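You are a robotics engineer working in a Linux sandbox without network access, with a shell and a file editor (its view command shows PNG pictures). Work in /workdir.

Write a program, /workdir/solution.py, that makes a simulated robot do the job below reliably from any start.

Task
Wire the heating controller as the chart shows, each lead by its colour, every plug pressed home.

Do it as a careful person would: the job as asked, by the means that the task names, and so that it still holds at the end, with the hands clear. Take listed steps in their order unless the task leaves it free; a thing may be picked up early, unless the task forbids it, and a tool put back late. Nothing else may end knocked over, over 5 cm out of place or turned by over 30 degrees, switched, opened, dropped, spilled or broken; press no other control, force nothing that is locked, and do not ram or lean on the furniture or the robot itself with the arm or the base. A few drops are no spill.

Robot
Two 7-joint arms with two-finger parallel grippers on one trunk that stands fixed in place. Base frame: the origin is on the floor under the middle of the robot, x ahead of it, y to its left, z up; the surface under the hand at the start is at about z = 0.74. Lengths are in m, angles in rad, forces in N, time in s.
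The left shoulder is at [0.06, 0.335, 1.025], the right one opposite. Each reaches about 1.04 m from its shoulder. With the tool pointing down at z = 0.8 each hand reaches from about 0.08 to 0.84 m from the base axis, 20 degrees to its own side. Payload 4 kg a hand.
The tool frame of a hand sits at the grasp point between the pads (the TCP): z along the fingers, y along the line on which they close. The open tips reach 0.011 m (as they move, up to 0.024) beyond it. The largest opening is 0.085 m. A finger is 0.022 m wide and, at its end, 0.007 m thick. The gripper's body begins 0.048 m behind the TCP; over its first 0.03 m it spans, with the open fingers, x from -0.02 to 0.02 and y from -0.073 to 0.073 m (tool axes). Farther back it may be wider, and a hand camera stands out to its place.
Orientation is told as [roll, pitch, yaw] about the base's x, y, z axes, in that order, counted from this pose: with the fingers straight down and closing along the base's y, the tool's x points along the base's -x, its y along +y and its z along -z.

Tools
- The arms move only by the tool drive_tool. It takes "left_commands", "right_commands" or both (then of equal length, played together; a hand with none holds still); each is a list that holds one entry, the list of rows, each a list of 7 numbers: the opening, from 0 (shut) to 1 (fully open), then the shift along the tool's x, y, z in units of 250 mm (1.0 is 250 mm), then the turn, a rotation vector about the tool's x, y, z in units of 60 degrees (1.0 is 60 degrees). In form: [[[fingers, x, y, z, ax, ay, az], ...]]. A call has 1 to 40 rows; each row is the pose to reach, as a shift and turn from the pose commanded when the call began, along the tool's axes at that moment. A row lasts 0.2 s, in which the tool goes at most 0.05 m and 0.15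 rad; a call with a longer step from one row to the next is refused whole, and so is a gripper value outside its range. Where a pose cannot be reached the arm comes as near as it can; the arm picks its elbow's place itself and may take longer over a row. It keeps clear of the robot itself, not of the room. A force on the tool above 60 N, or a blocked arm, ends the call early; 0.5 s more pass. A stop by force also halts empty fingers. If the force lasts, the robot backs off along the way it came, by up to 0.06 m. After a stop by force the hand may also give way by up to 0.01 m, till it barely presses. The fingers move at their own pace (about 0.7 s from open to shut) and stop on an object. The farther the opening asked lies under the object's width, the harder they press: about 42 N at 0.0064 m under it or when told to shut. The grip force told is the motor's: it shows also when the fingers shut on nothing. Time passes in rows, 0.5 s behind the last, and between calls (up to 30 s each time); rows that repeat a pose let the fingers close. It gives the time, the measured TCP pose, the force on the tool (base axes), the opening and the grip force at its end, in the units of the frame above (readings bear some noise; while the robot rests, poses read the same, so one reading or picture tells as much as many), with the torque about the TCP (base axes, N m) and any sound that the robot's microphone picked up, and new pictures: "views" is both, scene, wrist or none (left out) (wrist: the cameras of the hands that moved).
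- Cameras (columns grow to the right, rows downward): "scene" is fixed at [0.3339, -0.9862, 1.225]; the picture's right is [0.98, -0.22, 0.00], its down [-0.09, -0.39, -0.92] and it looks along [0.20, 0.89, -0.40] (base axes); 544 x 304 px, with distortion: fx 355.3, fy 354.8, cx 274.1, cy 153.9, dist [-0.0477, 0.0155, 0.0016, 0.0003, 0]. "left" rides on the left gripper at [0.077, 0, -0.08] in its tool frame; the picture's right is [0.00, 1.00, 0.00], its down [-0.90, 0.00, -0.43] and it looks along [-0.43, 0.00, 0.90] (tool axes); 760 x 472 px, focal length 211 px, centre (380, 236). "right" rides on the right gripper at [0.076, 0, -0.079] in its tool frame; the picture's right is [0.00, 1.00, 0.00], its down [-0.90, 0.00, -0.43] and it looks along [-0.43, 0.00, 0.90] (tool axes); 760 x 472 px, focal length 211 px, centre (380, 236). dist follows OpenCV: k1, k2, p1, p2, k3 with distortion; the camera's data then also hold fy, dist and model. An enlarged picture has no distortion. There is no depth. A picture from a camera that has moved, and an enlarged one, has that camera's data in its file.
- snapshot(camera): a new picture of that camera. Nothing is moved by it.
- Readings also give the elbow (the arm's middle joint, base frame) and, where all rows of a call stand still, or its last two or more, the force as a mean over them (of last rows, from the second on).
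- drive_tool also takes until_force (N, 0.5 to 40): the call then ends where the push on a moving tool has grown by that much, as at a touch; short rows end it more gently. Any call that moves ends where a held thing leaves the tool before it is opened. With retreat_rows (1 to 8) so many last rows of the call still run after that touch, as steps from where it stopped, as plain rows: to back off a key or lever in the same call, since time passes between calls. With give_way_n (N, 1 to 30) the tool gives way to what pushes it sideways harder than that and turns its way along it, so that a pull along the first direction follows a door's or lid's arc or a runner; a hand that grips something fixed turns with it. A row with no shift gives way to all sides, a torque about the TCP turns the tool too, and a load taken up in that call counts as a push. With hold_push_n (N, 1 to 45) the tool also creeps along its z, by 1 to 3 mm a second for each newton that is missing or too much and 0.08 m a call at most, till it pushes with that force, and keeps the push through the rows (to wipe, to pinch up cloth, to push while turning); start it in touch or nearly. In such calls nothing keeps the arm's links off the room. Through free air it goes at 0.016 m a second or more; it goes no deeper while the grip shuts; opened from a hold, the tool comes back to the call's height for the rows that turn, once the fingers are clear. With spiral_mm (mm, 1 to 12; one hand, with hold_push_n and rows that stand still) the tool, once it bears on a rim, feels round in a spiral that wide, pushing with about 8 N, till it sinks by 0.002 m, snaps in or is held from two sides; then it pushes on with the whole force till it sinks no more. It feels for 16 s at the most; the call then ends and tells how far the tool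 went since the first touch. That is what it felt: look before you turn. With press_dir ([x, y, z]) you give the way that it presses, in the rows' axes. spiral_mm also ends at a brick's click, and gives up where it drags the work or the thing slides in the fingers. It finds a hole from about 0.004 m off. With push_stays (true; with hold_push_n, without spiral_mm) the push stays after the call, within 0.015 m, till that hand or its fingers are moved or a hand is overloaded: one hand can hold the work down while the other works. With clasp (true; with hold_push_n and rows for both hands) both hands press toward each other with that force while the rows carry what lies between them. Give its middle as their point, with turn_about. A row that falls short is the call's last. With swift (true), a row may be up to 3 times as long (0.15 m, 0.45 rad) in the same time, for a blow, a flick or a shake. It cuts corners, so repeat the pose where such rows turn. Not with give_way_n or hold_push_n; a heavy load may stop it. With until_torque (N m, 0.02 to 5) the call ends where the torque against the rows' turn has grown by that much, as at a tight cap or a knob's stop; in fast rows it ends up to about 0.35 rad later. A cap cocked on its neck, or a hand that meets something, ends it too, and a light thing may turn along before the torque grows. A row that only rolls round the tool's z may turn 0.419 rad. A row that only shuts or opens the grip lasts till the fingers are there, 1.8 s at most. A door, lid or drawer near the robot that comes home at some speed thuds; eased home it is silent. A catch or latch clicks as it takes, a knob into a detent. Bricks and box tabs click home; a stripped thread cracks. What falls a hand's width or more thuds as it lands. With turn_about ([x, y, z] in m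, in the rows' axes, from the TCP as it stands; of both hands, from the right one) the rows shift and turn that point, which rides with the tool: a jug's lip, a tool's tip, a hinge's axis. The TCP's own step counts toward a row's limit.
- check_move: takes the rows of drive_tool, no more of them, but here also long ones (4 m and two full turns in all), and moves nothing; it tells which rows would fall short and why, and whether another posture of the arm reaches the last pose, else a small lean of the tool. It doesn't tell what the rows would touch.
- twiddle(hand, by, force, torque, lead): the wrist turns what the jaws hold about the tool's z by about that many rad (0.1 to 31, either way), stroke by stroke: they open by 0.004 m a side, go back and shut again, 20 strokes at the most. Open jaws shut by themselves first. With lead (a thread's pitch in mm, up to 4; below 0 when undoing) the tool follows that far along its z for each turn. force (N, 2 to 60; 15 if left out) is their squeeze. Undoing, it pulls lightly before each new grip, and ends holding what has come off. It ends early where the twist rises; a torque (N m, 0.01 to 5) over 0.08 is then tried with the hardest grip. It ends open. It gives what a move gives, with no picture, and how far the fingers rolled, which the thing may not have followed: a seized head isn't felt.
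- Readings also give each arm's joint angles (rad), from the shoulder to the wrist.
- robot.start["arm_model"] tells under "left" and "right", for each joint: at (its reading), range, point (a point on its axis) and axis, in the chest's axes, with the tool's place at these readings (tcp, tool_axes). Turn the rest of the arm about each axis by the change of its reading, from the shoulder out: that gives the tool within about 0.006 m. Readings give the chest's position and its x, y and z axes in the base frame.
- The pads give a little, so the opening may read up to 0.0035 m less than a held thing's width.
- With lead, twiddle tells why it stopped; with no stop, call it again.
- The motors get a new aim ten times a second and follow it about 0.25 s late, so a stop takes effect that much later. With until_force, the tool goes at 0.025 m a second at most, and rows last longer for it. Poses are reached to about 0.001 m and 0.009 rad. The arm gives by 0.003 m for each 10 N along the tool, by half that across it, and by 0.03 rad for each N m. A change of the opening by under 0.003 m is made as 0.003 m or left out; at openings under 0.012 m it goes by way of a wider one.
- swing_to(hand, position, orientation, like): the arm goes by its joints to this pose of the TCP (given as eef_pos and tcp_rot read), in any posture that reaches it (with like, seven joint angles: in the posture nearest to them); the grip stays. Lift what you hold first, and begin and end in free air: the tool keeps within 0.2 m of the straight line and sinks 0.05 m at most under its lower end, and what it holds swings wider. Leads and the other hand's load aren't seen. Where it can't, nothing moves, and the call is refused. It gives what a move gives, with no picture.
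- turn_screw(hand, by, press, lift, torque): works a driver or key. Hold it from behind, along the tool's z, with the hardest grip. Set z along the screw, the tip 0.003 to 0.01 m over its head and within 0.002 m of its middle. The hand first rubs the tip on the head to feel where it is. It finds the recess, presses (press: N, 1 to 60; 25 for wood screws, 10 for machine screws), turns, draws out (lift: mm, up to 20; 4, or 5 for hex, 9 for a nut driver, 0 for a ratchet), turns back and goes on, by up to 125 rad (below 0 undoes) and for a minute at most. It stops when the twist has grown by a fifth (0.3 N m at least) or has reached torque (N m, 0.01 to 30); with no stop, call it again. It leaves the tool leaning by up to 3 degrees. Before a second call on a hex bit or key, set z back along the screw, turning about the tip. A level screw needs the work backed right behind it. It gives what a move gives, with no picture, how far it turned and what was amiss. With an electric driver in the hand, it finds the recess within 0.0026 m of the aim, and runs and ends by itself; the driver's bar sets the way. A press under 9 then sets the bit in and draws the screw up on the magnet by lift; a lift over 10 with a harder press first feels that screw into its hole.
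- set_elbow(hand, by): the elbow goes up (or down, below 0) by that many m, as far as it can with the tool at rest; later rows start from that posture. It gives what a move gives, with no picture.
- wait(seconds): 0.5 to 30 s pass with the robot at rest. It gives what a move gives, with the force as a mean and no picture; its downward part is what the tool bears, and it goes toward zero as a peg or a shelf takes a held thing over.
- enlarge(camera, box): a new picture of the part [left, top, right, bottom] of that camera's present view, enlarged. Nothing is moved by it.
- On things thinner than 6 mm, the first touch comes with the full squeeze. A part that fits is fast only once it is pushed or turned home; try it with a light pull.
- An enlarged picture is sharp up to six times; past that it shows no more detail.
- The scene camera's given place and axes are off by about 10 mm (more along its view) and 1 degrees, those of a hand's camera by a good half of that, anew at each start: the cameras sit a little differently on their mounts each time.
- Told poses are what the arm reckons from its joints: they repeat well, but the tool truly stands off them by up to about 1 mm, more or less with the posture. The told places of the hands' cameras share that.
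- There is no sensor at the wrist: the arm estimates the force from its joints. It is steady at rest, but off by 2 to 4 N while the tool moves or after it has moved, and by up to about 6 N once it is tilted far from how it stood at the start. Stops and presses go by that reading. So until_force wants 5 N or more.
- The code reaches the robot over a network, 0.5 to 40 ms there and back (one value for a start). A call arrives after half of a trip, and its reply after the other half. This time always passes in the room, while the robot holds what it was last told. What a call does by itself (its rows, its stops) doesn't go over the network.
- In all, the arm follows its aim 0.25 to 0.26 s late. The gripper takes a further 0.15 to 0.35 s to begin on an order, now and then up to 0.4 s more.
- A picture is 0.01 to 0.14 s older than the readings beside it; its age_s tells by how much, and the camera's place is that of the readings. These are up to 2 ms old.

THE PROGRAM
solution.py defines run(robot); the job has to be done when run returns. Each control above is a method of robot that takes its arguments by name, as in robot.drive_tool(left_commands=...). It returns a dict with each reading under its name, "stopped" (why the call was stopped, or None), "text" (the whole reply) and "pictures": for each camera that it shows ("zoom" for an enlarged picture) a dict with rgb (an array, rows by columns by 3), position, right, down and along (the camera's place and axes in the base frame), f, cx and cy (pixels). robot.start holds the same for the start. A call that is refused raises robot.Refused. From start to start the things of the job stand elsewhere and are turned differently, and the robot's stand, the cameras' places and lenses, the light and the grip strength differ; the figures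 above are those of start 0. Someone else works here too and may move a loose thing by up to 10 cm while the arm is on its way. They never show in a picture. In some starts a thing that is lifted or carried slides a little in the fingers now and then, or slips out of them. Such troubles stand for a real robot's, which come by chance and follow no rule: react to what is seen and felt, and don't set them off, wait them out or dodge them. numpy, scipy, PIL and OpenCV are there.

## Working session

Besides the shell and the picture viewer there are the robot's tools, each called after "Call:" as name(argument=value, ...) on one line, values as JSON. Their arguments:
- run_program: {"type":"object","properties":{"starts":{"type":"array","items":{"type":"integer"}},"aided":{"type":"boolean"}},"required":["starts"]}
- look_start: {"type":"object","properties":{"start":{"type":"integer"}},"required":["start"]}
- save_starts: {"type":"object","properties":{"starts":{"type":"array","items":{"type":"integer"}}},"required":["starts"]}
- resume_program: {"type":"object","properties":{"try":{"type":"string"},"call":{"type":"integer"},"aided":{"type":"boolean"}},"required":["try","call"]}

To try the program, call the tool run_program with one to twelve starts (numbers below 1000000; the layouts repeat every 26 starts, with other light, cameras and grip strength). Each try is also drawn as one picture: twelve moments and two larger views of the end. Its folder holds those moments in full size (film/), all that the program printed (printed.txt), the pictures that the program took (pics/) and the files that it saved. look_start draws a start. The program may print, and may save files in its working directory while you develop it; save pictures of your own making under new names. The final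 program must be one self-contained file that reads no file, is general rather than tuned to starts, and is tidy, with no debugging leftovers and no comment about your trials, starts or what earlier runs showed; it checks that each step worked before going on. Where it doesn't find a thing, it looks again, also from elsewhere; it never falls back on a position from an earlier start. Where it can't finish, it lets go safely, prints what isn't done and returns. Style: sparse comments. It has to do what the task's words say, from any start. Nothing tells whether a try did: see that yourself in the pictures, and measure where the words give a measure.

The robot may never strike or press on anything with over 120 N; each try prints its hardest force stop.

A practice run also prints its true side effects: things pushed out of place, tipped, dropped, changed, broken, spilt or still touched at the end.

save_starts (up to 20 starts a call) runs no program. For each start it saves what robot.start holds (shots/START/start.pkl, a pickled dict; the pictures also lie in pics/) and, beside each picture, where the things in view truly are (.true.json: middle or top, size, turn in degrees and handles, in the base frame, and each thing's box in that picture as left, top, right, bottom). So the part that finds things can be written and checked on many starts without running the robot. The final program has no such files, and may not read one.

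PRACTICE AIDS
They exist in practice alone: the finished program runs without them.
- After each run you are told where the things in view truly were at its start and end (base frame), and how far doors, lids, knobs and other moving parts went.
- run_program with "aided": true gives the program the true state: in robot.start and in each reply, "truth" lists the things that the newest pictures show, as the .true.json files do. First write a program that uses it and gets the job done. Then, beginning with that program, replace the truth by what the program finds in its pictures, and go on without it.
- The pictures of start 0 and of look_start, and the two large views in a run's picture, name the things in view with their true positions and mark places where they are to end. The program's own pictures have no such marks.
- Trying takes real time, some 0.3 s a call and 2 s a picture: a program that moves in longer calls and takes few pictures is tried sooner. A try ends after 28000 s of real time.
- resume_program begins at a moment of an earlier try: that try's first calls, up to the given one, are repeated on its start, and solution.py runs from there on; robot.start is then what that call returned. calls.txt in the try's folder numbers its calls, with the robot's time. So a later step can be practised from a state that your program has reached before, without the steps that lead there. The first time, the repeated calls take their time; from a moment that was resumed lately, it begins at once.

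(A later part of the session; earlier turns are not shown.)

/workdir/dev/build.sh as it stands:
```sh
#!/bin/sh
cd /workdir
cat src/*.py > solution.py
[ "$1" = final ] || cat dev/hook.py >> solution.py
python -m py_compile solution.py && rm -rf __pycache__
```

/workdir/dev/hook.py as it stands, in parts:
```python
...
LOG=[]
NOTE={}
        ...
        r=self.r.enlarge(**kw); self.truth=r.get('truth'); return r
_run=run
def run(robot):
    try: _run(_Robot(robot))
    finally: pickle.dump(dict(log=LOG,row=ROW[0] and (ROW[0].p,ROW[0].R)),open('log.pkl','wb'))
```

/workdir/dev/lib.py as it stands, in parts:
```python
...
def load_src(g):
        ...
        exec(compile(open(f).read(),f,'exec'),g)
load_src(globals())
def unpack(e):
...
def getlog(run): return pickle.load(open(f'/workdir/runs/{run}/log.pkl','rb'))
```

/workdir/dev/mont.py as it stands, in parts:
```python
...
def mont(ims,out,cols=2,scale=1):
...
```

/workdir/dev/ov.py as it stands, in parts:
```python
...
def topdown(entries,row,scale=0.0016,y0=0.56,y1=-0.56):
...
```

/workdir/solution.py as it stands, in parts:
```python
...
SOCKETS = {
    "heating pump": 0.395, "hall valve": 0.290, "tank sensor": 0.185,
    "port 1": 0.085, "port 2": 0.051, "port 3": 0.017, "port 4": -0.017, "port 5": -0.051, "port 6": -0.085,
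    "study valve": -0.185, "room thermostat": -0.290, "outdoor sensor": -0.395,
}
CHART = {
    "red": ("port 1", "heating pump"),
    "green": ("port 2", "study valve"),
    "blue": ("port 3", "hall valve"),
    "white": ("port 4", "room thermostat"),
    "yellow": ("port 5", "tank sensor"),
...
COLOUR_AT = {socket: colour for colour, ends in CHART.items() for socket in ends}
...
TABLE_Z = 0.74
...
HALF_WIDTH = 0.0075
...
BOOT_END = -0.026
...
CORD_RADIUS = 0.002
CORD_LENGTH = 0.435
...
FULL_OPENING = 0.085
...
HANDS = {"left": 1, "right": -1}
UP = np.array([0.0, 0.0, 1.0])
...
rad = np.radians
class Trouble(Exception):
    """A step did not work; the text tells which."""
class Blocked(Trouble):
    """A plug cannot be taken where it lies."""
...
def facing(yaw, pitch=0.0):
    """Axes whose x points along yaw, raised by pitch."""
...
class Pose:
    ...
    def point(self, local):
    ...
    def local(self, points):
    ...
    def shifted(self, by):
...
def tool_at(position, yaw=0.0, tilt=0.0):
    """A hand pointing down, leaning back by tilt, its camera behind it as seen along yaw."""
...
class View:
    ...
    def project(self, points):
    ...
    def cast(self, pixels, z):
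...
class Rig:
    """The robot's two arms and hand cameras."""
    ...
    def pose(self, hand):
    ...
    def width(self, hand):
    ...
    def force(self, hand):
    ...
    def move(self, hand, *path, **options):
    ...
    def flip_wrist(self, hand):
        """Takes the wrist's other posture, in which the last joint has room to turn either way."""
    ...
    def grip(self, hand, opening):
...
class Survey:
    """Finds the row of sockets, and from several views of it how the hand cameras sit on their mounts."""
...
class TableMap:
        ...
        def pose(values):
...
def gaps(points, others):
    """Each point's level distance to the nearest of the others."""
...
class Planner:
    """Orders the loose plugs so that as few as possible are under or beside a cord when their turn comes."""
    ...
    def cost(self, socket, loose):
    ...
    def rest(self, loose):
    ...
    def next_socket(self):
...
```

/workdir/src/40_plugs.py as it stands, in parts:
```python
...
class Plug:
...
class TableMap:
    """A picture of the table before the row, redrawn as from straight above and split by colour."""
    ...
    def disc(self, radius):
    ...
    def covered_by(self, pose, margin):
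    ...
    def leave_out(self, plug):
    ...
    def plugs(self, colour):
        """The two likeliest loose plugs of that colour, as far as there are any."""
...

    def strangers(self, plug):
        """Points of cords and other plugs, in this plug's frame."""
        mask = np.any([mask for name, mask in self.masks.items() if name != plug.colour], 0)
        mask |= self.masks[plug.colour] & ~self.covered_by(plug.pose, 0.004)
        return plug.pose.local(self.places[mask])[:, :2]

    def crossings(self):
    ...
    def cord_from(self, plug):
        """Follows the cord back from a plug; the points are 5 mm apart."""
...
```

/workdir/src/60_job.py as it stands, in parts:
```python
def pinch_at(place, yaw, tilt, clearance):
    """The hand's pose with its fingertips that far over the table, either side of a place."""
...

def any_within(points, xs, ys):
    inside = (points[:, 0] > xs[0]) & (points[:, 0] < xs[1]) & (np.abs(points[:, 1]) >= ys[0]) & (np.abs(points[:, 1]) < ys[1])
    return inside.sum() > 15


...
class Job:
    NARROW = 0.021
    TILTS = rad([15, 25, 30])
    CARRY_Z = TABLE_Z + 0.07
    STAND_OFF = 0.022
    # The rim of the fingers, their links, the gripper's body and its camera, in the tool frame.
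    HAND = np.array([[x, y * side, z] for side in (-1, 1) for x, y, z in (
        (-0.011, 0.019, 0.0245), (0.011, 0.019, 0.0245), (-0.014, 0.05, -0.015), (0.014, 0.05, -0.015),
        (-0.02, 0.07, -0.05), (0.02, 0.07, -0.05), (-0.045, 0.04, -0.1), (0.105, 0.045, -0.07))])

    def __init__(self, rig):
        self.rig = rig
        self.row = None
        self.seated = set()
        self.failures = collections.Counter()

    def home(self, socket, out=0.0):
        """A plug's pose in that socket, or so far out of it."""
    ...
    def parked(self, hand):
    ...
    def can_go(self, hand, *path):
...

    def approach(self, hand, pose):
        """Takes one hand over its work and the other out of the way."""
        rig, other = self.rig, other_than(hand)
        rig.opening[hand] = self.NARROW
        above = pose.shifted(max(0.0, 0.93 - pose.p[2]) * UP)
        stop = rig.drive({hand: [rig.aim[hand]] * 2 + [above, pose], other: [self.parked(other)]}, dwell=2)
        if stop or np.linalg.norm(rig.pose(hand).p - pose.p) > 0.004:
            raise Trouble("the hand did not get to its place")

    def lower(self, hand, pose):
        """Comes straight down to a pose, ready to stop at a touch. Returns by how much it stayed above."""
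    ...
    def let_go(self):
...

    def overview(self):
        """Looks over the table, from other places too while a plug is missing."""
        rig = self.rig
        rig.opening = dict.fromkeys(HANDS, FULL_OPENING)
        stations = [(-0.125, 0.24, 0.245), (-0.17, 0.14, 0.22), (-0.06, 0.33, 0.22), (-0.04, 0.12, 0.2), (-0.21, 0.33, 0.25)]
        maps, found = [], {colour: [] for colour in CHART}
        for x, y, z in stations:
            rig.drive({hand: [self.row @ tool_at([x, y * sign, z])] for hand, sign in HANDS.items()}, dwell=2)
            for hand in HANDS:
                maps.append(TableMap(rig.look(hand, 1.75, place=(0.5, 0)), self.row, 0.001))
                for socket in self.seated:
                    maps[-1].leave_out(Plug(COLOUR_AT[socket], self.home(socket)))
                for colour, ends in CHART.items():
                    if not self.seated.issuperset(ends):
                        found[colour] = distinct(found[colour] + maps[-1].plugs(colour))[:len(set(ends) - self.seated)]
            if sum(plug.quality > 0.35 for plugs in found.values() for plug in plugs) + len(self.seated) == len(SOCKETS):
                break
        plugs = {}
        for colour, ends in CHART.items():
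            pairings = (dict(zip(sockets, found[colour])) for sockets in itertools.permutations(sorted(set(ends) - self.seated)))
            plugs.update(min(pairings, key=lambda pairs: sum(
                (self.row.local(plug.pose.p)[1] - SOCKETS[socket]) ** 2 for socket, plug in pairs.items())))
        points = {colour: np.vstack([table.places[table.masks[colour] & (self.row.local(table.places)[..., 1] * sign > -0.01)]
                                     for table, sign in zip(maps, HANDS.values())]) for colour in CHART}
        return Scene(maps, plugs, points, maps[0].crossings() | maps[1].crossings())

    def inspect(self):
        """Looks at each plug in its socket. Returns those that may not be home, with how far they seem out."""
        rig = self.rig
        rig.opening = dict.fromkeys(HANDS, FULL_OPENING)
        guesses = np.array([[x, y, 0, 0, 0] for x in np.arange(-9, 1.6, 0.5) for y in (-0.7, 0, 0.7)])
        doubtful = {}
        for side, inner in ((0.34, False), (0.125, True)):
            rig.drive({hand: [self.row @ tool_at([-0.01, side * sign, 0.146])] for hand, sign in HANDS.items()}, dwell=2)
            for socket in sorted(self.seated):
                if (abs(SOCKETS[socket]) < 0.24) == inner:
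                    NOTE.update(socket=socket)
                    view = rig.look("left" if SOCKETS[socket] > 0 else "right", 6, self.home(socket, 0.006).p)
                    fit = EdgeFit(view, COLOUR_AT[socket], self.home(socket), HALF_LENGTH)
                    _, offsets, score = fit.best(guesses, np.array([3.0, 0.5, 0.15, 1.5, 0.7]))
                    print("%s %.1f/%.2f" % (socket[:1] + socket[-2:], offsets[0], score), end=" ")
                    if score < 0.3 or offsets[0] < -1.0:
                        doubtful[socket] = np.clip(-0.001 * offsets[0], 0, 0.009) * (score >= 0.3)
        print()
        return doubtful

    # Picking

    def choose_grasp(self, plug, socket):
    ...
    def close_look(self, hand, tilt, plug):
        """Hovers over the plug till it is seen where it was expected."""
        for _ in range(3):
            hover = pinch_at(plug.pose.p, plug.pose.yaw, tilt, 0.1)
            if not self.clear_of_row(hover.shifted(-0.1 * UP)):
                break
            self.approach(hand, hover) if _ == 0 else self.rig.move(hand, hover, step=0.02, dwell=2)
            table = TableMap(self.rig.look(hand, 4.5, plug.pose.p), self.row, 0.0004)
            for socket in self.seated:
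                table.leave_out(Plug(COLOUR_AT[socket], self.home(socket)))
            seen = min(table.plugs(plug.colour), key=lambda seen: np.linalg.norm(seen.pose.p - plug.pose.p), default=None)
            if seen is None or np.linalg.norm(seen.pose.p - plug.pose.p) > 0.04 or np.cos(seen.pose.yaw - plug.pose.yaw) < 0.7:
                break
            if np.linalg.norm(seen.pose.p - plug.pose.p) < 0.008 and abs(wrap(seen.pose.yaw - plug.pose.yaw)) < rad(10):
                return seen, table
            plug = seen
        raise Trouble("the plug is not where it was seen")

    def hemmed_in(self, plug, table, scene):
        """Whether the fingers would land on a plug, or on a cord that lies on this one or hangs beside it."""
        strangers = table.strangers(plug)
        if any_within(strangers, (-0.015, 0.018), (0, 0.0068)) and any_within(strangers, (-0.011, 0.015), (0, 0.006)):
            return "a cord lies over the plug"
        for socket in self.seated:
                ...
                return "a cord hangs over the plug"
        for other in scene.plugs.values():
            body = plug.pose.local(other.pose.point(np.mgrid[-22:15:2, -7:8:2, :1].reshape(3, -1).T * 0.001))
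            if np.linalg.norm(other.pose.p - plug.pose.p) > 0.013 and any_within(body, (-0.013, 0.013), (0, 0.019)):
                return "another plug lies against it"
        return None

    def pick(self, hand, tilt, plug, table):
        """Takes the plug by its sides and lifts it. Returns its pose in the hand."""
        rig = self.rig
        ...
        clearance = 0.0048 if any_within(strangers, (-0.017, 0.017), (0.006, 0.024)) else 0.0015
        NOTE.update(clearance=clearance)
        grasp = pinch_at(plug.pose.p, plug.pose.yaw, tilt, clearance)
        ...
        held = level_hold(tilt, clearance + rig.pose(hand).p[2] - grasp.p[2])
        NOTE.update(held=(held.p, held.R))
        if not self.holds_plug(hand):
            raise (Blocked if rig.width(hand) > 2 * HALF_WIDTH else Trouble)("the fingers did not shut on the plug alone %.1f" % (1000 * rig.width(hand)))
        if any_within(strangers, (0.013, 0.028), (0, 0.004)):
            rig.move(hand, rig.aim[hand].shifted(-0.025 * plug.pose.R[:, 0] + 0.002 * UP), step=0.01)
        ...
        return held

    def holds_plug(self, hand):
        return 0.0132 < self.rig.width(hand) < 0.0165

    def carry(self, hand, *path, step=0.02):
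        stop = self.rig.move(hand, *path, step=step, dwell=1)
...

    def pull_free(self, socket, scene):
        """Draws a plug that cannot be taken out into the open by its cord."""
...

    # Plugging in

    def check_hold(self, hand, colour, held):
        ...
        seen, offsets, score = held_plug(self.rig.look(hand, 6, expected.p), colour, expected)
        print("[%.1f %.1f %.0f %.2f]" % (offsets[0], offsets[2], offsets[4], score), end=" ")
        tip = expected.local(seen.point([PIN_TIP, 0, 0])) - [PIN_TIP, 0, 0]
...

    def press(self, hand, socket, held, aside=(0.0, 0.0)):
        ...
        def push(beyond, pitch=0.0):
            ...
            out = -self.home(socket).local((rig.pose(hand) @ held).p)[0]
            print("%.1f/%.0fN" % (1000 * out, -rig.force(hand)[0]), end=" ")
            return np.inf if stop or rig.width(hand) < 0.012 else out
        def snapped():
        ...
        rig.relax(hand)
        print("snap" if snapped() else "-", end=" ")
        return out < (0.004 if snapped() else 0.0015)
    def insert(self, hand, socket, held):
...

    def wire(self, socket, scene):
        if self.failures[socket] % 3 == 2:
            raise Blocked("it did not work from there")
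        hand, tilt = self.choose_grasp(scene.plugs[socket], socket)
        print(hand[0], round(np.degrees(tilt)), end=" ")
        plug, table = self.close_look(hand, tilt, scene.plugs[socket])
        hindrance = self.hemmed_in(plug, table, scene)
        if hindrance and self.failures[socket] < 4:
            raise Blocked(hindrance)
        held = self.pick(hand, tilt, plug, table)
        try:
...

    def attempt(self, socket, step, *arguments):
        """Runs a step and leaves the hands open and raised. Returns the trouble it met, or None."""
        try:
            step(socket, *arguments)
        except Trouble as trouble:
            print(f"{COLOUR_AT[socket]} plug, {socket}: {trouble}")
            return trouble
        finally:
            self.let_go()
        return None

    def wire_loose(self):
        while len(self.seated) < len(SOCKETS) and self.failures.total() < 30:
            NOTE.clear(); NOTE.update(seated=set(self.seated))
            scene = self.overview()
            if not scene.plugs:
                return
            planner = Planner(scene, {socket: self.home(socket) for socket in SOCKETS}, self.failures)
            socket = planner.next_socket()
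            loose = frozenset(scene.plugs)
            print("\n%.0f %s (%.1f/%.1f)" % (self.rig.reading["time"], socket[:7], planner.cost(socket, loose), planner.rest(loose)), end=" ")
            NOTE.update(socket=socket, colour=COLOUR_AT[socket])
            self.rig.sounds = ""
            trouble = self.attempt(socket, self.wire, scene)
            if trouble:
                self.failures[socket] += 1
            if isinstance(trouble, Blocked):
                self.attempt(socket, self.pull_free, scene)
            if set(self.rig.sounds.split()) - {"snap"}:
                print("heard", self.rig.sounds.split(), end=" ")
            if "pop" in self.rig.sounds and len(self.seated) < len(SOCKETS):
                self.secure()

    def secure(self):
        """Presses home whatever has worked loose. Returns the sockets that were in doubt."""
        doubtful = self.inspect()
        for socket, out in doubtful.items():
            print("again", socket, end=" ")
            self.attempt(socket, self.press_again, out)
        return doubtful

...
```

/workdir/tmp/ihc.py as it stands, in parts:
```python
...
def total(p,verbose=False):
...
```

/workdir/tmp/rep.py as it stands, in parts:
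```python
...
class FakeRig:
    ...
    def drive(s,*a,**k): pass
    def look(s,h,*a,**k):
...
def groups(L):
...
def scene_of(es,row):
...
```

View /workdir/tmp/a.png

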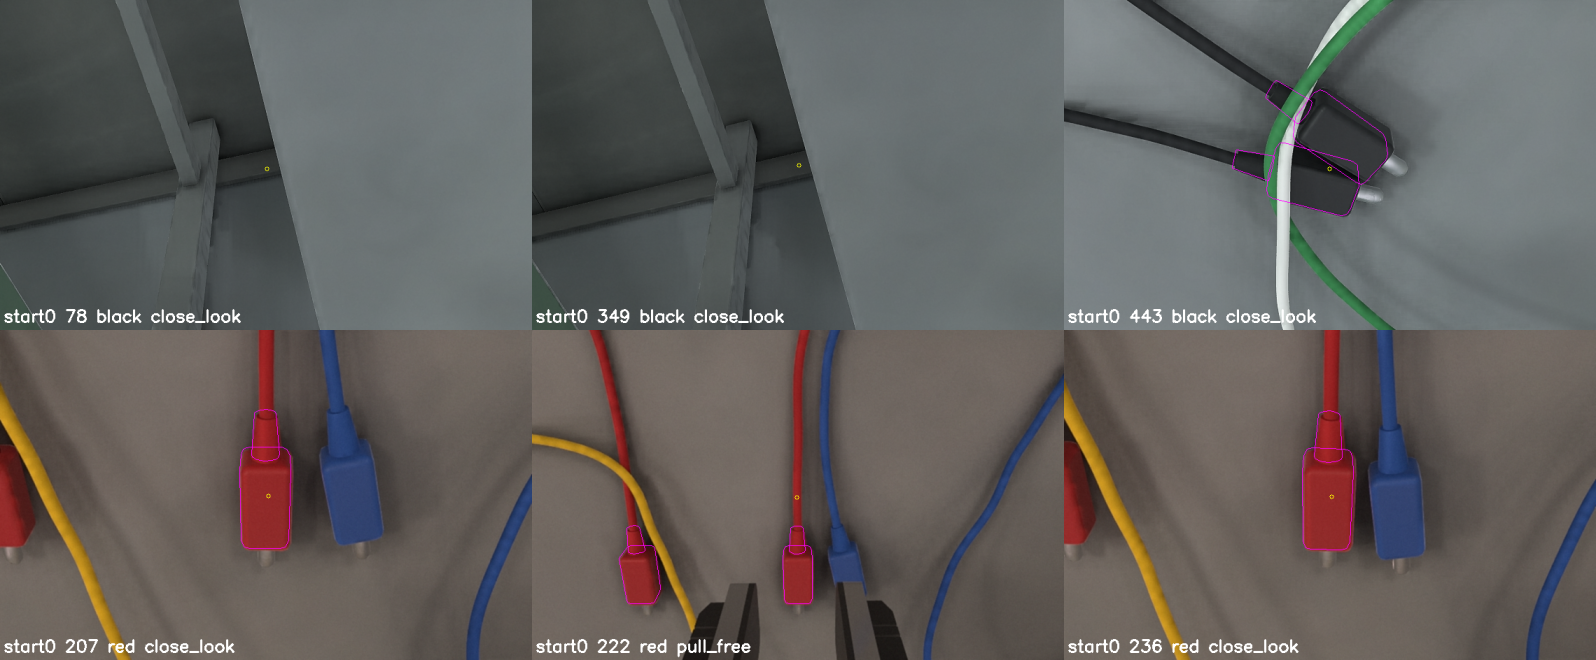

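```bash
cd /workdir && python - <<'EOF'
s=open('src/40_plugs.py').read()
s=s.replace('''    def strangers(self, plug):
        """Points of cords and other plugs, in this plug's frame."""
        mask = np.any([mask for name, mask in self.masks.items() if name != plug.colour], 0)
        mask |= self.masks[plug.colour] & ~self.covered_by(plug.pose, 0.004)
        return plug.pose.local(self.places[mask])[:, :2]
''','''    def strangers(self, plug, radius=0.0):
        """Points of the cords and other plugs that are thicker than that radius, in this plug's frame."""
        masks = {**self.masks, plug.colour: self.masks[plug.colour] & ~self.covered_by(plug.pose, 0.004)}
        mask = np.any([cv2.morphologyEx(np.uint8(mask), cv2.MORPH_OPEN, self.disc(radius)) for mask in masks.values()], 0)
        return plug.pose.local(self.places[mask])
''')
open('src/40_plugs.py','w').write(s)

s=open('src/60_job.py').read()
def sub(a,b,new):
    global s
    i=s.index(a); j=s.index(b,i) if b else len(s)
    s=s[:i]+new+s[j:]
def rep(a,b):
    global s
    assert s.count(a)==1,(a,s.count(a)); s=s.replace(a,b)
rep('''def any_within(points, xs, ys):
    inside = (points[:, 0] > xs[0]) & (points[:, 0] < xs[1]) & (np.abs(points[:, 1]) >= ys[0]) & (np.abs(points[:, 1]) < ys[1])
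    return inside.sum() > 15
''','''def within(points, ahead, aside):
    """The points in a range along x and a range to either side of it."""
    x, y = points[:, 0], np.abs(points[:, 1])
    return points[(x > ahead[0]) & (x < ahead[1]) & (y >= aside[0]) & (y < aside[1])]


def any_within(points, ahead, aside):
    return len(within(points, ahead, aside)) > 15
''')
rep('''    NARROW = 0.021
''','''    PLUG_OPENING = 0.021
    CORD_OPENING = 0.013
''')
s=s.replace('self.NARROW','self.PLUG_OPENING')
rep('''        self.failures = collections.Counter()
''','''        self.failures = collections.Counter()
        self.tugged = []
''')
rep('''    def approach(self, hand, pose):''','''    def approach(self, hand, pose, opening=PLUG_OPENING):''')
rep('''        rig.opening[hand] = self.PLUG_OPENING
        above = pose.shifted(max(0.0, 0.93 - pose.p[2]) * UP)
        stop = rig.drive({hand: [rig.aim[hand]] * 2 + [above, pose], other: [self.parked(other)]}, dwell=2)
''','''        rig.opening[hand] = opening
        above = pose.shifted(max(0.0, min(0.93, rig.aim[hand].p[2]) - pose.p[2]) * UP)
        stop = rig.drive({hand: [rig.aim[hand]] * 2 + [above, pose], other: [self.parked(other)]}, dwell=2)
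''')
rep('''                if rig.opening[hand] < self.PLUG_OPENING:
                    rig.grip(hand, self.PLUG_OPENING)
''','''                if rig.opening[hand] == 0:
                    rig.grip(hand, self.CORD_OPENING if rig.width(hand) < 0.008 else self.PLUG_OPENING)
''')
rep('''    def overview(self):''','''    def table_map(self, view, scale):
        table = TableMap(view, self.row, scale)
        for socket in self.seated:
            table.leave_out(Plug(COLOUR_AT[socket], self.home(socket)))
        return table

    def overview(self):''')
rep('''                maps.append(TableMap(rig.look(hand, 1.75, place=(0.5, 0)), self.row, 0.001))
                for socket in self.seated:
                    maps[-1].leave_out(Plug(COLOUR_AT[socket], self.home(socket)))
''','''                maps.append(self.table_map(rig.look(hand, 1.75, place=(0.5, 0)), 0.001))
''')
rep('''                    NOTE.update(socket=socket)
''','''                    NOTE.update(socket=socket)  #dev
''')
rep('''                    print("%s %.1f/%.2f" % (socket[:1] + socket[-2:], offsets[0], score), end=" ")
''','''                    say("%s %.1f/%.2f" % (socket[:1] + socket[-2:], offsets[0], score))  #dev
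''')
rep('''        print()
        return doubtful
''','''        return doubtful
''')
rep('''            self.approach(hand, hover) if _ == 0 else self.rig.move(hand, hover, step=0.02, dwell=2)
            table = TableMap(self.rig.look(hand, 4.5, plug.pose.p), self.row, 0.0004)
            for socket in self.seated:
                table.leave_out(Plug(COLOUR_AT[socket], self.home(socket)))
''','''            self.approach(hand, hover)
            table = self.table_map(self.rig.look(hand, 4.5, plug.pose.p), 0.0004)
''')
rep('def hemmed_in(self, plug, table, scene):','def hemmed_in(self, plug, table):')
sub('        for other in scene.plugs.values():\n            body','        return None','''        if any_within(table.strangers(plug, 0.004), (-0.014, 0.014), (0, 0.0195)):
            return "another plug lies against it"
''')
rep('NOTE.update(clearance=clearance)','NOTE.update(clearance=clearance)  #dev')
rep('NOTE.update(held=(held.p, held.R))','NOTE.update(held=(held.p, held.R)); say("c%.0f w%.1f" % (1000 * clearance, 1000 * rig.width(hand)))  #dev')
rep('''        if not self.holds_plug(hand):
            raise (Blocked if rig.width(hand) > 2 * HALF_WIDTH else Trouble)("the fingers did not shut on the plug alone %.1f" % (1000 * rig.width(hand)))
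''','''        if rig.width(hand) < 0.0132:
            raise Trouble("the fingers missed the plug")
        if rig.width(hand) > 0.0165:
            raise Blocked("the fingers did not shut on the plug alone")
''')
rep('''    def holds_plug(self, hand):
        return 0.0132 < self.rig.width(hand) < 0.0165

''','')
sub('    def pull_free(self, socket, scene):','    # Plugging in','''    def tugs(self, plug, scene):
        """The ways to draw a plug into the open by its cord, the best first: where to pinch it, and how to pull."""
        table = min(scene.maps, key=lambda table: gaps([plug.pose.p], [table.view.camera.p])[0])
        cord = table.cord_from(plug)
        body = plug.pose.point(np.outer([-0.015, 0, 0.015], [1, 0, 0]))
        own = scene.points[plug.colour]
        others = [points for colour, points in scene.points.items() if colour != plug.colour]
        others = cKDTree(np.vstack([own[gaps(own, np.vstack([cord, body])) > 0.012], *others, np.zeros(3)]))
        anchors = [self.home(end).point([BOOT_END, 0, 0]) for end in self.seated & set(CHART[plug.colour])]
        options = []
        for index in range(3, len(cord) - 2):
            ahead = cord[index - 1] - cord[index + 1]
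            spot = Pose(table.view.cast(table.view.project(cord[index]), TABLE_Z + CORD_RADIUS),
                        facing(np.arctan2(ahead[1], ahead[0])))
            room = others.query(cord[index - 2:index + 3])[0].min()
            slack = CORD_LENGTH - 0.005 * index - 0.04
            for bend, length in itertools.product(rad(np.arange(-120, 121, 20)), (0.04, 0.06, 0.08, 0.1, 0.12)):
                shift = -length * facing(spot.yaw + bend)[:, 0]
                (x, y, _), (end, _, _) = self.row.local([plug.pose.p + shift, spot.p + shift])
                if -0.28 < x < -0.08 and abs(y) < 0.48 and -0.37 < end < -0.06 and (
                        not anchors or gaps([spot.p + shift], anchors)[0] < slack):
                    worth = (8 * min(room, 0.015) + min(room, 0.022) + min(others.query(body + shift)[0].min(), 0.035)
                             + 2 * min(gaps([spot.p], self.tugged)[0], 0.025)
                             - 0.0007 * index - 0.05 * length - (0.004 + 0.0008 * index) * bend ** 2)
                    options.append((worth, spot, shift))
        return [option[1:] for option in sorted(options, key=lambda option: -option[0])]

    def pull_free(self, socket, scene):
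        rig, plug = self.rig, scene.plugs[socket]
        for spot, shift in self.tugs(plug, scene)[:120:6]:
            hand = "left" if spot.p[1] + shift[1] / 2 > 0 else "right"
            grasp = pinch_at(spot.p, spot.yaw if np.cos(spot.yaw) > -0.2 else spot.yaw + np.pi, 0, 0.0005)
            if self.can_go(hand, grasp.shifted(0.1 * UP), grasp, grasp.shifted(shift)):
                break
        else:
            raise Trouble("the cord cannot be taken either")
        self.tugged.append(spot.p)
        say("tug", plug.pose.local(spot.p)[:2].round(3), shift[:2].round(3)); NOTE.update(tug=(spot.p, shift))  #dev
        self.approach(hand, grasp.shifted(0.1 * UP), self.CORD_OPENING)
        table = self.table_map(rig.look(hand, 4.5, spot.p), 0.0004)
        cord = within(spot.local(table.places[table.masks[plug.colour]]), (-0.008, 0.008), (0, 0.009))
        if len(cord) < 100:
            raise Trouble("the cord is not where it was seen")
        grasp = grasp.shifted(np.median(cord[:, 1]) * spot.R[:, 1])
        if self.lower(hand, grasp) > 0.003:
            raise Trouble("the fingers met something beside the cord")
        rig.grip(hand, 0)
        say("w%.1f" % (1000 * rig.width(hand)))  #dev
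        if not 0.001 < rig.width(hand) < 0.0075:
            raise Trouble("the fingers did not shut on the cord alone")
        rig.move(hand, grasp.shifted(0.005 * UP), grasp.shifted(shift + 0.005 * UP), step=0.005, until_force=7)

''')
rep('''        print("[%.1f %.1f %.0f %.2f]" % (offsets[0], offsets[2], offsets[4], score), end=" ")''','''        say("[%.1f %.1f %.0f %.2f]" % (offsets[0], offsets[2], offsets[4], score))  #dev''')
rep('''            print("%.1f/%.0fN" % (1000 * out, -rig.force(hand)[0]), end=" ")''','''            say("%.1f/%.0fN" % (1000 * out, -rig.force(hand)[0]))  #dev''')
rep('''        print("snap" if snapped() else "-", end=" ")''','''        say("snap" if snapped() else "-")  #dev''')
sub('    def wire(self, socket, scene):','        held = self.pick(','''    def wire(self, socket, scene):
        hand, tilt = self.choose_grasp(scene.plugs[socket], socket)
        say(hand[0], round(np.degrees(tilt)))  #dev
        plug, table = self.close_look(hand, tilt, scene.plugs[socket])
        hindrance = self.hemmed_in(plug, table)
        if hindrance and self.failures[socket] % 4 != 3:
            raise Blocked(hindrance)
''')
sub('    def attempt(self, socket, step',None,'''    def attempt(self, socket, step, *arguments):
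        """Runs a step and leaves the hands open and raised. Returns the trouble it met, or None."""
        try:
            step(socket, *arguments)
        except (Trouble, self.rig.robot.Refused) as trouble:
            print(f"{COLOUR_AT[socket]} plug, {socket}: {trouble}")
            return trouble
        finally:
            self.let_go()
        return None

    def wire_loose(self):
        while len(self.seated) < len(SOCKETS) and self.failures.total() < 40:
            NOTE.clear(); NOTE.update(seated=set(self.seated), n=len(LOG))  #dev
            scene = self.overview()
            if not scene.plugs:
                return
            planner = Planner(scene, {socket: self.home(socket) for socket in SOCKETS}, self.failures)
            socket = planner.next_socket()
            note_plan(self, planner, socket)  #dev
            self.rig.sounds = ""
            trouble = self.attempt(socket, self.wire, scene)
            if trouble:
                self.failures[socket] += 1
                if isinstance(trouble, Blocked) or self.failures[socket] % 2 == 0:
                    self.attempt(socket, self.pull_free, scene)
            if set(self.rig.sounds.split()) - {"snap"}: print("heard", self.rig.sounds.split())  #dev
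            if "pop" in self.rig.sounds and len(self.seated) < len(SOCKETS):
                self.secure()

    def secure(self):
        """Presses home whatever has worked loose. Returns the sockets that were in doubt."""
        say("\\ninspect")  #dev
        doubtful = self.inspect()
        for socket, out in doubtful.items():
            print("again", socket, out)  #dev
            self.attempt(socket, self.press_again, out)
        return set(doubtful)

    def run(self):
        rig = self.rig
        rig.drive({hand: [tool_at([0.42, 0.3 * sign, 1.0])] for hand, sign in HANDS.items()}, dwell=1)
        for hand in HANDS:
            rig.flip_wrist(hand)
        self.row = Survey(rig).run()
        for _ in range(4):
            self.wire_loose()
            if not self.secure() and len(self.seated) == len(SOCKETS):
                break
        NOTE.clear(); NOTE.update(seated=set(self.seated), n=len(LOG)); self.overview()  #dev

    def withdraw(self):
        self.let_go()
        self.rig.opening = dict.fromkeys(HANDS, FULL_OPENING)
        self.rig.drive({hand: [self.rig.aim[hand].shifted(0.05 * UP), tool_at([0.42, 0.3 * sign, 1.0])]
                        for hand, sign in HANDS.items()})


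def run(robot):
    job = Job(Rig(robot))
    try:
        job.run()
    except (Trouble, robot.Refused) as trouble:
        print("Stopped:", trouble)
    job.withdraw()
    missing = [f"{COLOUR_AT[socket]} plug to {socket}" for socket in SOCKETS if socket not in job.seated]
    print("Not done: " + ", ".join(missing) if missing else "All twelve plugs are home.")
''')
open('src/60_job.py','w').write(s)

h=open('dev/hook.py').read()
h=h.replace('''_run=run
''','''_out=open('detail.txt','w')
def say(*a): _out.write(' '.join(map(str,a))+' '); _out.flush()
_print=print
def print(*a):
    say('<<',*a,'>>'); _print('%.0f'%NOW[0],*a)
NOW=[0]
SCENES={}
def note_plan(job,planner,socket):
    loose=frozenset(planner.scene.plugs); NOW[0]=job.rig.reading['time']
    say("\\n%.0f %s (%.1f/%.1f)" % (NOW[0], socket[:7], planner.cost(socket, loose), planner.rest(loose)))
    NOTE.update(socket=socket, colour=COLOUR_AT[socket])
    SCENES[NOTE['n']]=dict(socket=socket,plugs={s:(p.pose.p,p.pose.R,p.quality) for s,p in planner.scene.plugs.items()})
_run=run
''').replace("dict(log=LOG,","dict(log=LOG,scenes=SCENES,")
open('dev/hook.py','w').write(h)
open('dev/build.sh','w').write('''#!/bin/sh
cd /workdir
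if [ "$1" = final ]; then cat src/*.py | grep -v '#dev$' > solution.py; else cat src/*.py dev/hook.py > solution.py; fi
python -m py_compile solution.py && rm -rf __pycache__
''')
l=open('dev/lib.py').read()
l=l.replace("load_src(globals())","NOTE={}; LOG=[]\ndef say(*a): pass\nload_src(globals())")
open('dev/lib.py','w').write(l)
EOF
dev/build.sh && cat > tmp/tug.py <<'EOF'
import sys; sys.path.insert(0,'tmp')
from rep import *
ims=[]
for a in sys.argv[1:]:
    run,t,sock=a.split(':'); L=getlog(run); g=min(groups(L),key=lambda g:abs(g[0]['time']-float(t))); row=Pose(*L['row'])
    j,sc=scene_of(g,row); s=[k for k in SOCKETS if k.replace(' ','').startswith(sock)][0]; p=sc.plugs[s]; y=row.local(p.pose.p)[1]
    im,px=ov.topdown(g[:2],row,y0=y+0.2,y1=y-0.2,scale=0.001)
    t0=time.time(); T=j.tugs(p,sc); print(len(T),time.time()-t0)
    table=min(sc.maps,key=lambda table:gaps([p.pose.p],[table.view.camera.p])[0])
    for q in table.cord_from(p): cv2.circle(im,px(q),1,(255,255,0),-1)
    for spot,shift in T[:1]: cv2.arrowedLine(im,px(spot.p),px(spot.p+shift),(255,0,255),2)
    ims.append(im[:400,:400])
mont(ims,'tmp/a.png',min(4,len(ims)))
EOF
python tmp/tug.py 013_start0:202:heat 013_start0:231:heat 013_start0:492:outd 013_start0:492:port6 013_start0:72:outd 013_start0:312:port1 013_start2:124:tank 013_start2:388:outd
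```

```text
1471 0.09530806541442871
1476 0.11015748977661133
1458 0.09691286087036133
1412 0.12463498115539551
1459 0.09958505630493164
1466 0.09847593307495117
957 0.21016645431518555
407 0.09177899360656738
numpy/_core/fromnumeric.py:3860: RuntimeWarning: Mean of empty slice.
  return _methods._mean(a, axis=axis, dtype=dtype,
numpy/_core/_methods.py:136: RuntimeWarning: invalid value encountered in divide
  ret = um.true_divide(
```

View /workdir/tmp/a.png

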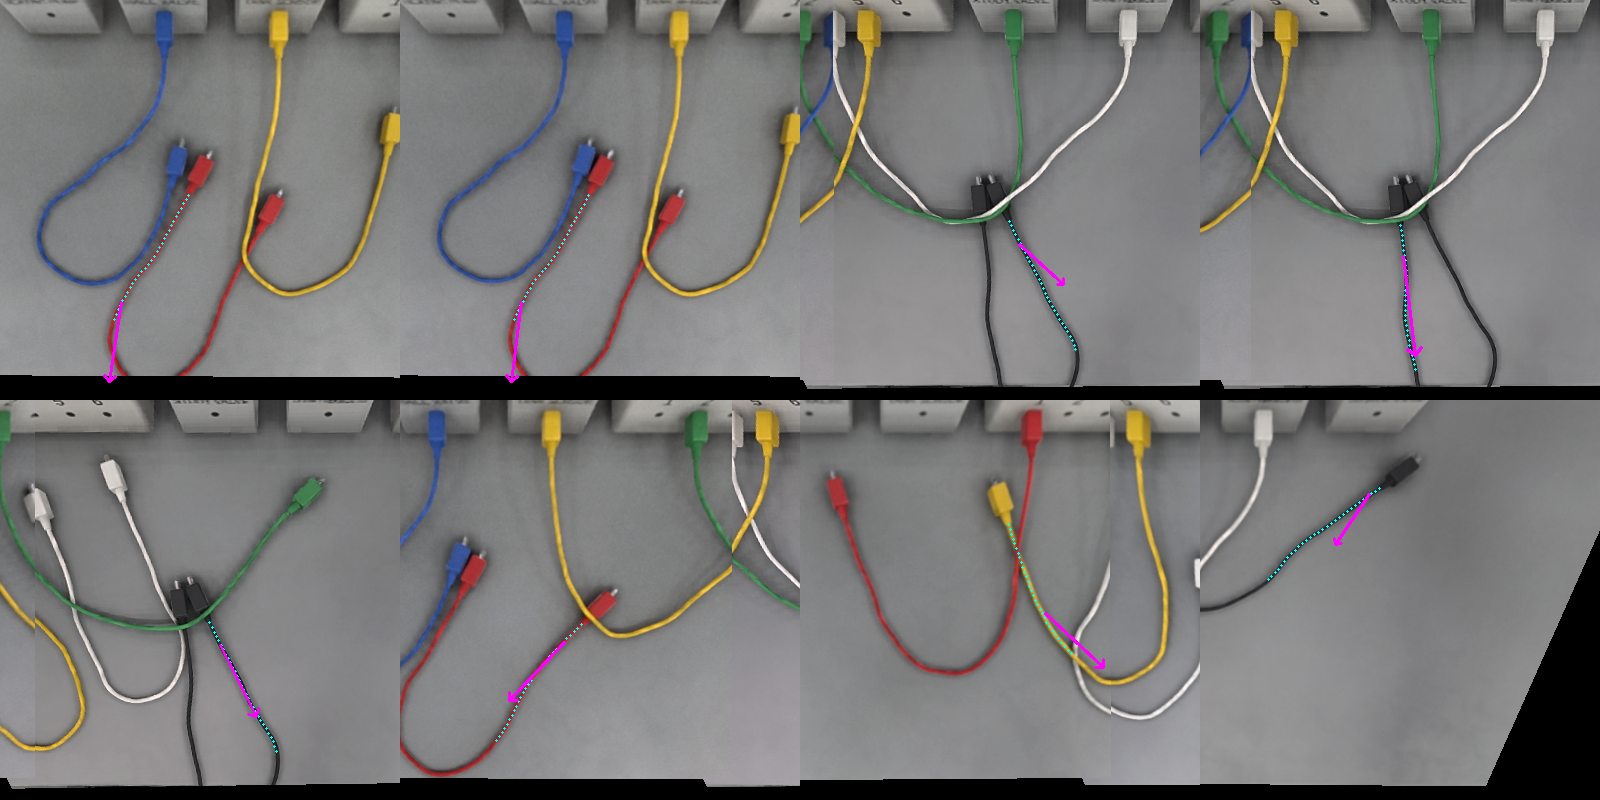

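Call:
run_program(starts=[0,4,5,6,7,8,9,10], aided=true)

```text
start 0: the simulator could not run this start; take another

start 4: the program ran to its end; ended at 671 s after 354 calls; force stops 0; side effects: none; picture: runs/014_start4/film.png
truly, at the start (base frame, m): red lead middle [0.471, 0.121, 0.744]; red lead plug middle [0.606, 0.101, 0.747], turned -116.0 degrees; red lead plug middle [0.57, 0.024, 0.749], turned -119.0 degrees; blue lead middle [0.528, 0.12, 0.745]; blue lead plug middle [0.616, 0.226, 0.747], turned -57.0 degrees; blue lead plug middle [0.659, 0.158, 0.747], turned -60.0 degrees; yellow lead middle [0.546, 0.007, 0.744]; yellow lead plug middle [0.682, 0.023, 0.747], turned -100.0 degrees; yellow lead plug middle [0.668, -0.056, 0.747], turned -100.0 degrees; green lead middle [0.448, -0.362, 0.744]; green lead plug middle [0.572, -0.329, 0.747], turned -95.0 degrees; green lead plug middle [0.585, -0.409, 0.747], turned -96.0 degrees; white lead middle [0.482, -0.261, 0.744]; white lead plug middle [0.606, -0.189, 0.747], turned -76.0 degrees; white lead plug middle [0.611, -0.268, 0.747], turned -73.0 degrees; black lead middle [0.47, -0.511, 0.743]
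truly, at the end (base frame, m): red lead middle [0.614, 0.069, 0.756]; red lead plug middle [0.711, 0.244, 0.774], turned -89.0 degrees; red lead plug middle [0.71, -0.065, 0.774], turned -91.0 degrees; blue lead middle [0.605, 0.024, 0.756]; blue lead plug middle [0.711, 0.14, 0.774], turned -90.0 degrees; blue lead plug middle [0.711, -0.133, 0.774], turned -91.0 degrees; yellow lead middle [0.593, -0.093, 0.755]; yellow lead plug middle [0.711, 0.035, 0.774], turned -90.0 degrees; yellow lead plug middle [0.711, -0.201, 0.774], turned -91.0 degrees; green lead middle [0.591, -0.223, 0.755]; green lead plug middle [0.711, -0.099, 0.774], turned -90.0 degrees; green lead plug middle [0.711, -0.335, 0.774], turned -90.0 degrees; white lead middle [0.597, -0.301, 0.755]; white lead plug middle [0.711, -0.167, 0.774], turned -90.0 degrees; white lead plug middle [0.711, -0.44, 0.774], turned -90.0 degrees; black lead middle [0.605, -0.39, 0.756]
226 blue plug, port 3: no hand can take the plug where it lies
226 blue plug, port 3: the cord cannot be taken either
362 green plug, port 2: a cord hangs over the plug
402 blue plug, port 3: no hand can take the plug where it lies
402 blue plug, port 3: the cord cannot be taken either
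503 blue plug, port 3: no hand can take the plug where it lies
503 blue plug, port 3: the cord cannot be taken either
508 blue plug, port 3: no hand can take the plug where it lies
508 blue plug, port 3: the cord cannot be taken either
514 blue plug, port 3: no hand can take the plug where it lies
514 blue plug, port 3: the cord cannot be taken either
520 blue plug, port 3: no hand can take the plug where it lies
552 blue plug, port 3: a cord hangs over the plug
595 All twelve plugs are home.

start 5: the simulator could not run this start; take another

start 6: the program ran to its end; ended at 540 s after 308 calls; force stops 0; side effects: none; picture: runs/014_start6/film.png
truly, at the start (base frame, m): red lead middle [0.53, 0.283, 0.743]; red lead plug middle [0.653, 0.343, 0.747], turned -81.0 degrees; red lead plug middle [0.665, 0.264, 0.747], turned -81.0 degrees; blue lead middle [0.421, 0.47, 0.743]; blue lead plug middle [0.558, 0.465, 0.747], turned -109.0 degrees; blue lead plug middle [0.532, 0.389, 0.747], turned -109.0 degrees; yellow lead middle [0.476, 0.173, 0.743]; yellow lead plug middle [0.611, 0.148, 0.747], turned -117.0 degrees; yellow lead plug middle [0.574, 0.077, 0.747], turned -117.0 degrees; green lead middle [0.491, -0.071, 0.743]; green lead plug middle [0.618, -0.124, 0.747], turned -129.0 degrees; green lead plug middle [0.567, -0.186, 0.747], turned -129.0 degrees; white lead middle [0.511, 0.047, 0.743]; white lead plug middle [0.65, 0.018, 0.747], turned -126.0 degrees; white lead plug middle [0.602, -0.046, 0.747], turned -126.0 degrees; black lead middle [0.42, -0.277, 0.743]
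truly, at the end (base frame, m): red lead middle [0.607, 0.277, 0.758]; red lead plug middle [0.71, 0.444, 0.774], turned -88.0 degrees; red lead plug middle [0.711, 0.135, 0.774], turned -90.0 degrees; blue lead middle [0.603, 0.222, 0.758]; blue lead plug middle [0.711, 0.34, 0.774], turned -90.0 degrees; blue lead plug middle [0.711, 0.067, 0.774], turned -90.0 degrees; yellow lead middle [0.591, 0.117, 0.754]; yellow lead plug middle [0.711, 0.235, 0.774], turned -90.0 degrees; yellow lead plug middle [0.711, -0.001, 0.774], turned -90.0 degrees; green lead middle [0.597, -0.039, 0.757]; green lead plug middle [0.711, 0.101, 0.774], turned -90.0 degrees; green lead plug middle [0.711, -0.135, 0.774], turned -90.0 degrees; white lead middle [0.599, -0.092, 0.757]; white lead plug middle [0.711, 0.033, 0.774], turned -90.0 degrees; white lead plug middle [0.711, -0.24, 0.774], turned -90.0 degrees; black lead middle [0.605, -0.19, 0.757]
336 green plug, port 2: a cord hangs over the plug
466 All twelve plugs are home.

start 7: the simulator could not run this start; take another

start 8: the simulator could not run this start; take another

start 9: the program ran to its end; ended at 959 s after 477 calls; force stops 0; side effects: none; picture: runs/014_start9/film.png
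truly, at the start (base frame, m): red lead middle [0.401, 0.23, 0.744]; red lead plug middle [0.534, 0.246, 0.747], turned -99.0 degrees; red lead plug middle [0.524, 0.167, 0.747], turned -100.0 degrees; blue lead middle [0.38, 0.317, 0.744]; blue lead plug middle [0.499, 0.402, 0.747], turned -70.0 degrees; blue lead plug middle [0.51, 0.314, 0.748], turned -67.0 degrees; yellow lead middle [0.456, 0.025, 0.744]; yellow lead plug middle [0.572, 0.101, 0.747], turned -73.0 degrees; yellow lead plug middle [0.591, 0.026, 0.747], turned -74.0 degrees; green lead middle [0.372, -0.073, 0.743]; green lead plug middle [0.51, -0.073, 0.747], turned -108.0 degrees; green lead plug middle [0.486, -0.149, 0.747], turned -107.0 degrees; white lead middle [0.481, -0.054, 0.744]; white lead plug middle [0.617, -0.077, 0.747], turned -112.0 degrees; white lead plug middle [0.58, -0.147, 0.747], turned -117.0 degrees; black lead middle [0.484, -0.323, 0.743]
truly, at the end (base frame, m): red lead middle [0.578, 0.233, 0.764]; red lead plug middle [0.661, 0.395, 0.774], turned 90.0 degrees; red lead plug middle [0.66, 0.084, 0.774], turned -88.0 degrees; blue lead middle [0.562, 0.155, 0.761]; blue lead plug middle [0.66, 0.289, 0.774], turned -87.0 degrees; blue lead plug middle [0.66, 0.017, 0.775], turned -90.0 degrees; yellow lead middle [0.561, 0.041, 0.762]; yellow lead plug middle [0.661, 0.184, 0.774], turned -89.0 degrees; yellow lead plug middle [0.661, -0.051, 0.774], turned -91.0 degrees; green lead middle [0.547, -0.09, 0.755]; green lead plug middle [0.66, 0.05, 0.774], turned -87.0 degrees; green lead plug middle [0.66, -0.185, 0.774], turned -90.0 degrees; white lead middle [0.57, -0.117, 0.756]; white lead plug middle [0.661, -0.017, 0.774], turned -90.0 degrees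; white lead plug middle [0.661, -0.29, 0.774], turned -92.0 degrees; black lead middle [0.555, -0.24, 0.756]
70 yellow plug, tank sensor: a cord lies over the plug
390 red plug, heating pump: a cord hangs over the plug
390 red plug, heating pump: the fingers met something beside the cord
420 red plug, heating pump: a cord hangs over the plug
420 red plug, heating pump: the fingers met something beside the cord
502 red plug, heating pump: a cord hangs over the plug
502 red plug, heating pump: the fingers met something beside the cord
536 blue plug, port 3: another plug lies against it
581 blue plug, port 3: another plug lies against it
623 blue plug, port 3: another plug lies against it
664 red plug, heating pump: the fingers met something beside the plug
664 red plug, heating pump: the cord cannot be taken either
687 blue plug, port 3: the fingers met something beside the plug
733 blue plug, port 3: another plug lies against it
776 red plug, heating pump: another plug lies against it
875 All twelve plugs are home.

start 10: the simulator could not run this start; take another
```

```bash
cd /workdir; ls runs | tail -9; ls -la runs/014_start0 runs/014_start5 2>&1 | head -30; free -m; cat runs/014_start9/detail.txt | cut -c1-230
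```

```text
013_start3
014_start0
014_start10
014_start4
014_start5
014_start6
014_start7
014_start8
014_start9
runs/014_start0:
total 96
drwxr-xr-x  4 agent agent  4096 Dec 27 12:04 .
drwxr-xr-x 34 agent agent  4096 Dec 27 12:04 ..
drwxr-xr-x  2 agent agent 12288 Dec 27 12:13 .link
-rw-r--r--  1 agent agent   589 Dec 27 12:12 detail.txt
drwxr-xr-x  2 agent agent  4096 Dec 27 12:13 pics
-rw-r--r--  1 agent agent    61 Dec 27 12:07 printed.txt
-rw-r--r--  1 agent agent 63654 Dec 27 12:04 solution.py

runs/014_start5:
total 96
drwxr-xr-x  4 agent agent  4096 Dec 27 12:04 .
drwxr-xr-x 34 agent agent  4096 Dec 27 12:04 ..
drwxr-xr-x  2 agent agent 12288 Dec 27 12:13 .link
-rw-r--r--  1 agent agent   564 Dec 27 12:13 detail.txt
drwxr-xr-x  2 agent agent  4096 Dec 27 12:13 pics
-rw-r--r--  1 agent agent    27 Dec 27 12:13 printed.txt
-rw-r--r--  1 agent agent 63654 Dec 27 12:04 solution.py
               total        used        free      shared  buff/cache   available
Mem:            3984         305        3630          13         269        3678
Swap:              0           0           0

40 port 1 (0.4/6.8) l 15 c2 w15.2 [0.1 1.9 1 0.58] 4.6/9N -1.0/18N snap 
70 tank se (2.1/7.2) l 15 << yellow plug, tank sensor: a cord lies over the plug >> tug [-0.091  0.001] [-0.087 -0.049] w3.2 
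100 hall va (0.3/5.8) l 15 c2 w15.2 [-0.0 1.3 0 0.55] 4.0/9N -1.6/19N snap 
132 study v (0.1/5.9) r 15 c2 w15.2 [0.4 1.6 1 0.59] 4.0/7N -1.7/17N snap 
164 port 4 (0.4/6.9) r 15 c2 w15.2 [-3.6 4.2 -1 0.54] 5.6/11N 0.5/24N snap 
194 port 6 (0.4/5.8) r 15 c2 w15.2 [0.5 0.9 1 0.74] 4.4/7N -1.3/17N snap 
224 room th (0.7/5.7) r 15 c2 w14.8 [-2.9 3.6 -0 0.56] 5.6/12N 0.6/24N snap 
255 port 5 (0.4/5.8) r 15 c2 w15.2 [0.0 0.7 1 0.52] 3.9/7N -1.6/18N snap 
295 outdoor (1.3/4.9) r 15 c2 w15.2 [0.5 2.0 1 0.72] 4.4/7N -1.2/19N snap 
341 port 2 (3.5/5.6) r 15 c5 w14.8 [-0.1 0.8 1 0.55] 4.3/6N -2.3/15N snap 
390 heating (1.4/2.3) l 15 << red plug, heating pump: a cord hangs over the plug >> tug [-0.04  -0.001] [-0.019 -0.057] << red plug, heating pump: the fingers met something beside the cord >> 
420 heating (1.2/2.2) l 15 << red plug, heating pump: a cord hangs over the plug >> tug [-0.045 -0.   ] [-0.018 -0.057] << red plug, heating pump: the fingers met something beside the cord >> 
452 tank se (0.7/2.2) l 15 c5 w14.8 [-0.9 0.7 1 0.50] 4.4/5N -2.1/15N snap 
502 heating (1.3/2.1) l 15 << red plug, heating pump: a cord hangs over the plug >> tug [-0.04 -0.  ] [-0.018 -0.057] << red plug, heating pump: the fingers met something beside the cord >> 
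536 port 3 (1.5/2.2) l 15 << blue plug, port 3: another plug lies against it >> tug [-0.066  0.003] [-0.042 -0.112] w3.2 
581 port 3 (1.6/2.3) l 15 << blue plug, port 3: another plug lies against it >> tug [-0.042 -0.002] [-0.015 -0.099] w3.2 
623 port 3 (1.5/2.2) l 15 << blue plug, port 3: another plug lies against it >> tug [-0.058  0.002] [-0.031 -0.074] w3.6 
664 heating (2.0/2.1) l 15 << red plug, heating pump: the fingers met something beside the plug >> << red plug, heating pump: the cord cannot be taken either >> 
687 port 3 (1.3/2.0) l 15 << blue plug, port 3: the fingers met something beside the plug >> tug [-0.043 -0.004] [-0.08   0.002] w3.2 
733 port 3 (1.7/2.5) l 15 << blue plug, port 3: another plug lies against it >> tug [-0.044  0.   ] [ 0.04  -0.069] w3.2 
776 heating (1.6/2.0) l 15 << red plug, heating pump: another plug lies against it >> tug [-0.088 -0.047] [-0.013 -0.079] w2.4 
819 port 3 (0.0/0.2) r 15 c5 w14.8 [-0.2 2.8 -8 0.48] 5.0/7N -1.5/15N snap 
875 heating (0.3/0.3) l 15 c2 w15.2 [0.1 1.8 1 0.58] 4.2/9N -1.0/20N snap 
inspect hve -0.4/0.52 hmp 0.8/0.51 oor 1.4/0.73 rat 1.2/0.62 p 1 -0.0/0.50 p 2 0.3/0.50 p 3 0.6/0.50 p 4 1.4/0.67 p 5 1.3/0.49 p 6 1.4/0.71 sve 1.4/0.50 tor 0.3/0.47 << All twelve plugs are home. >> 
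```

```bash
cd /workdir && python dev/ov.py 014_start9 9: 0.5 -0.1
```

```text
(no output)
```

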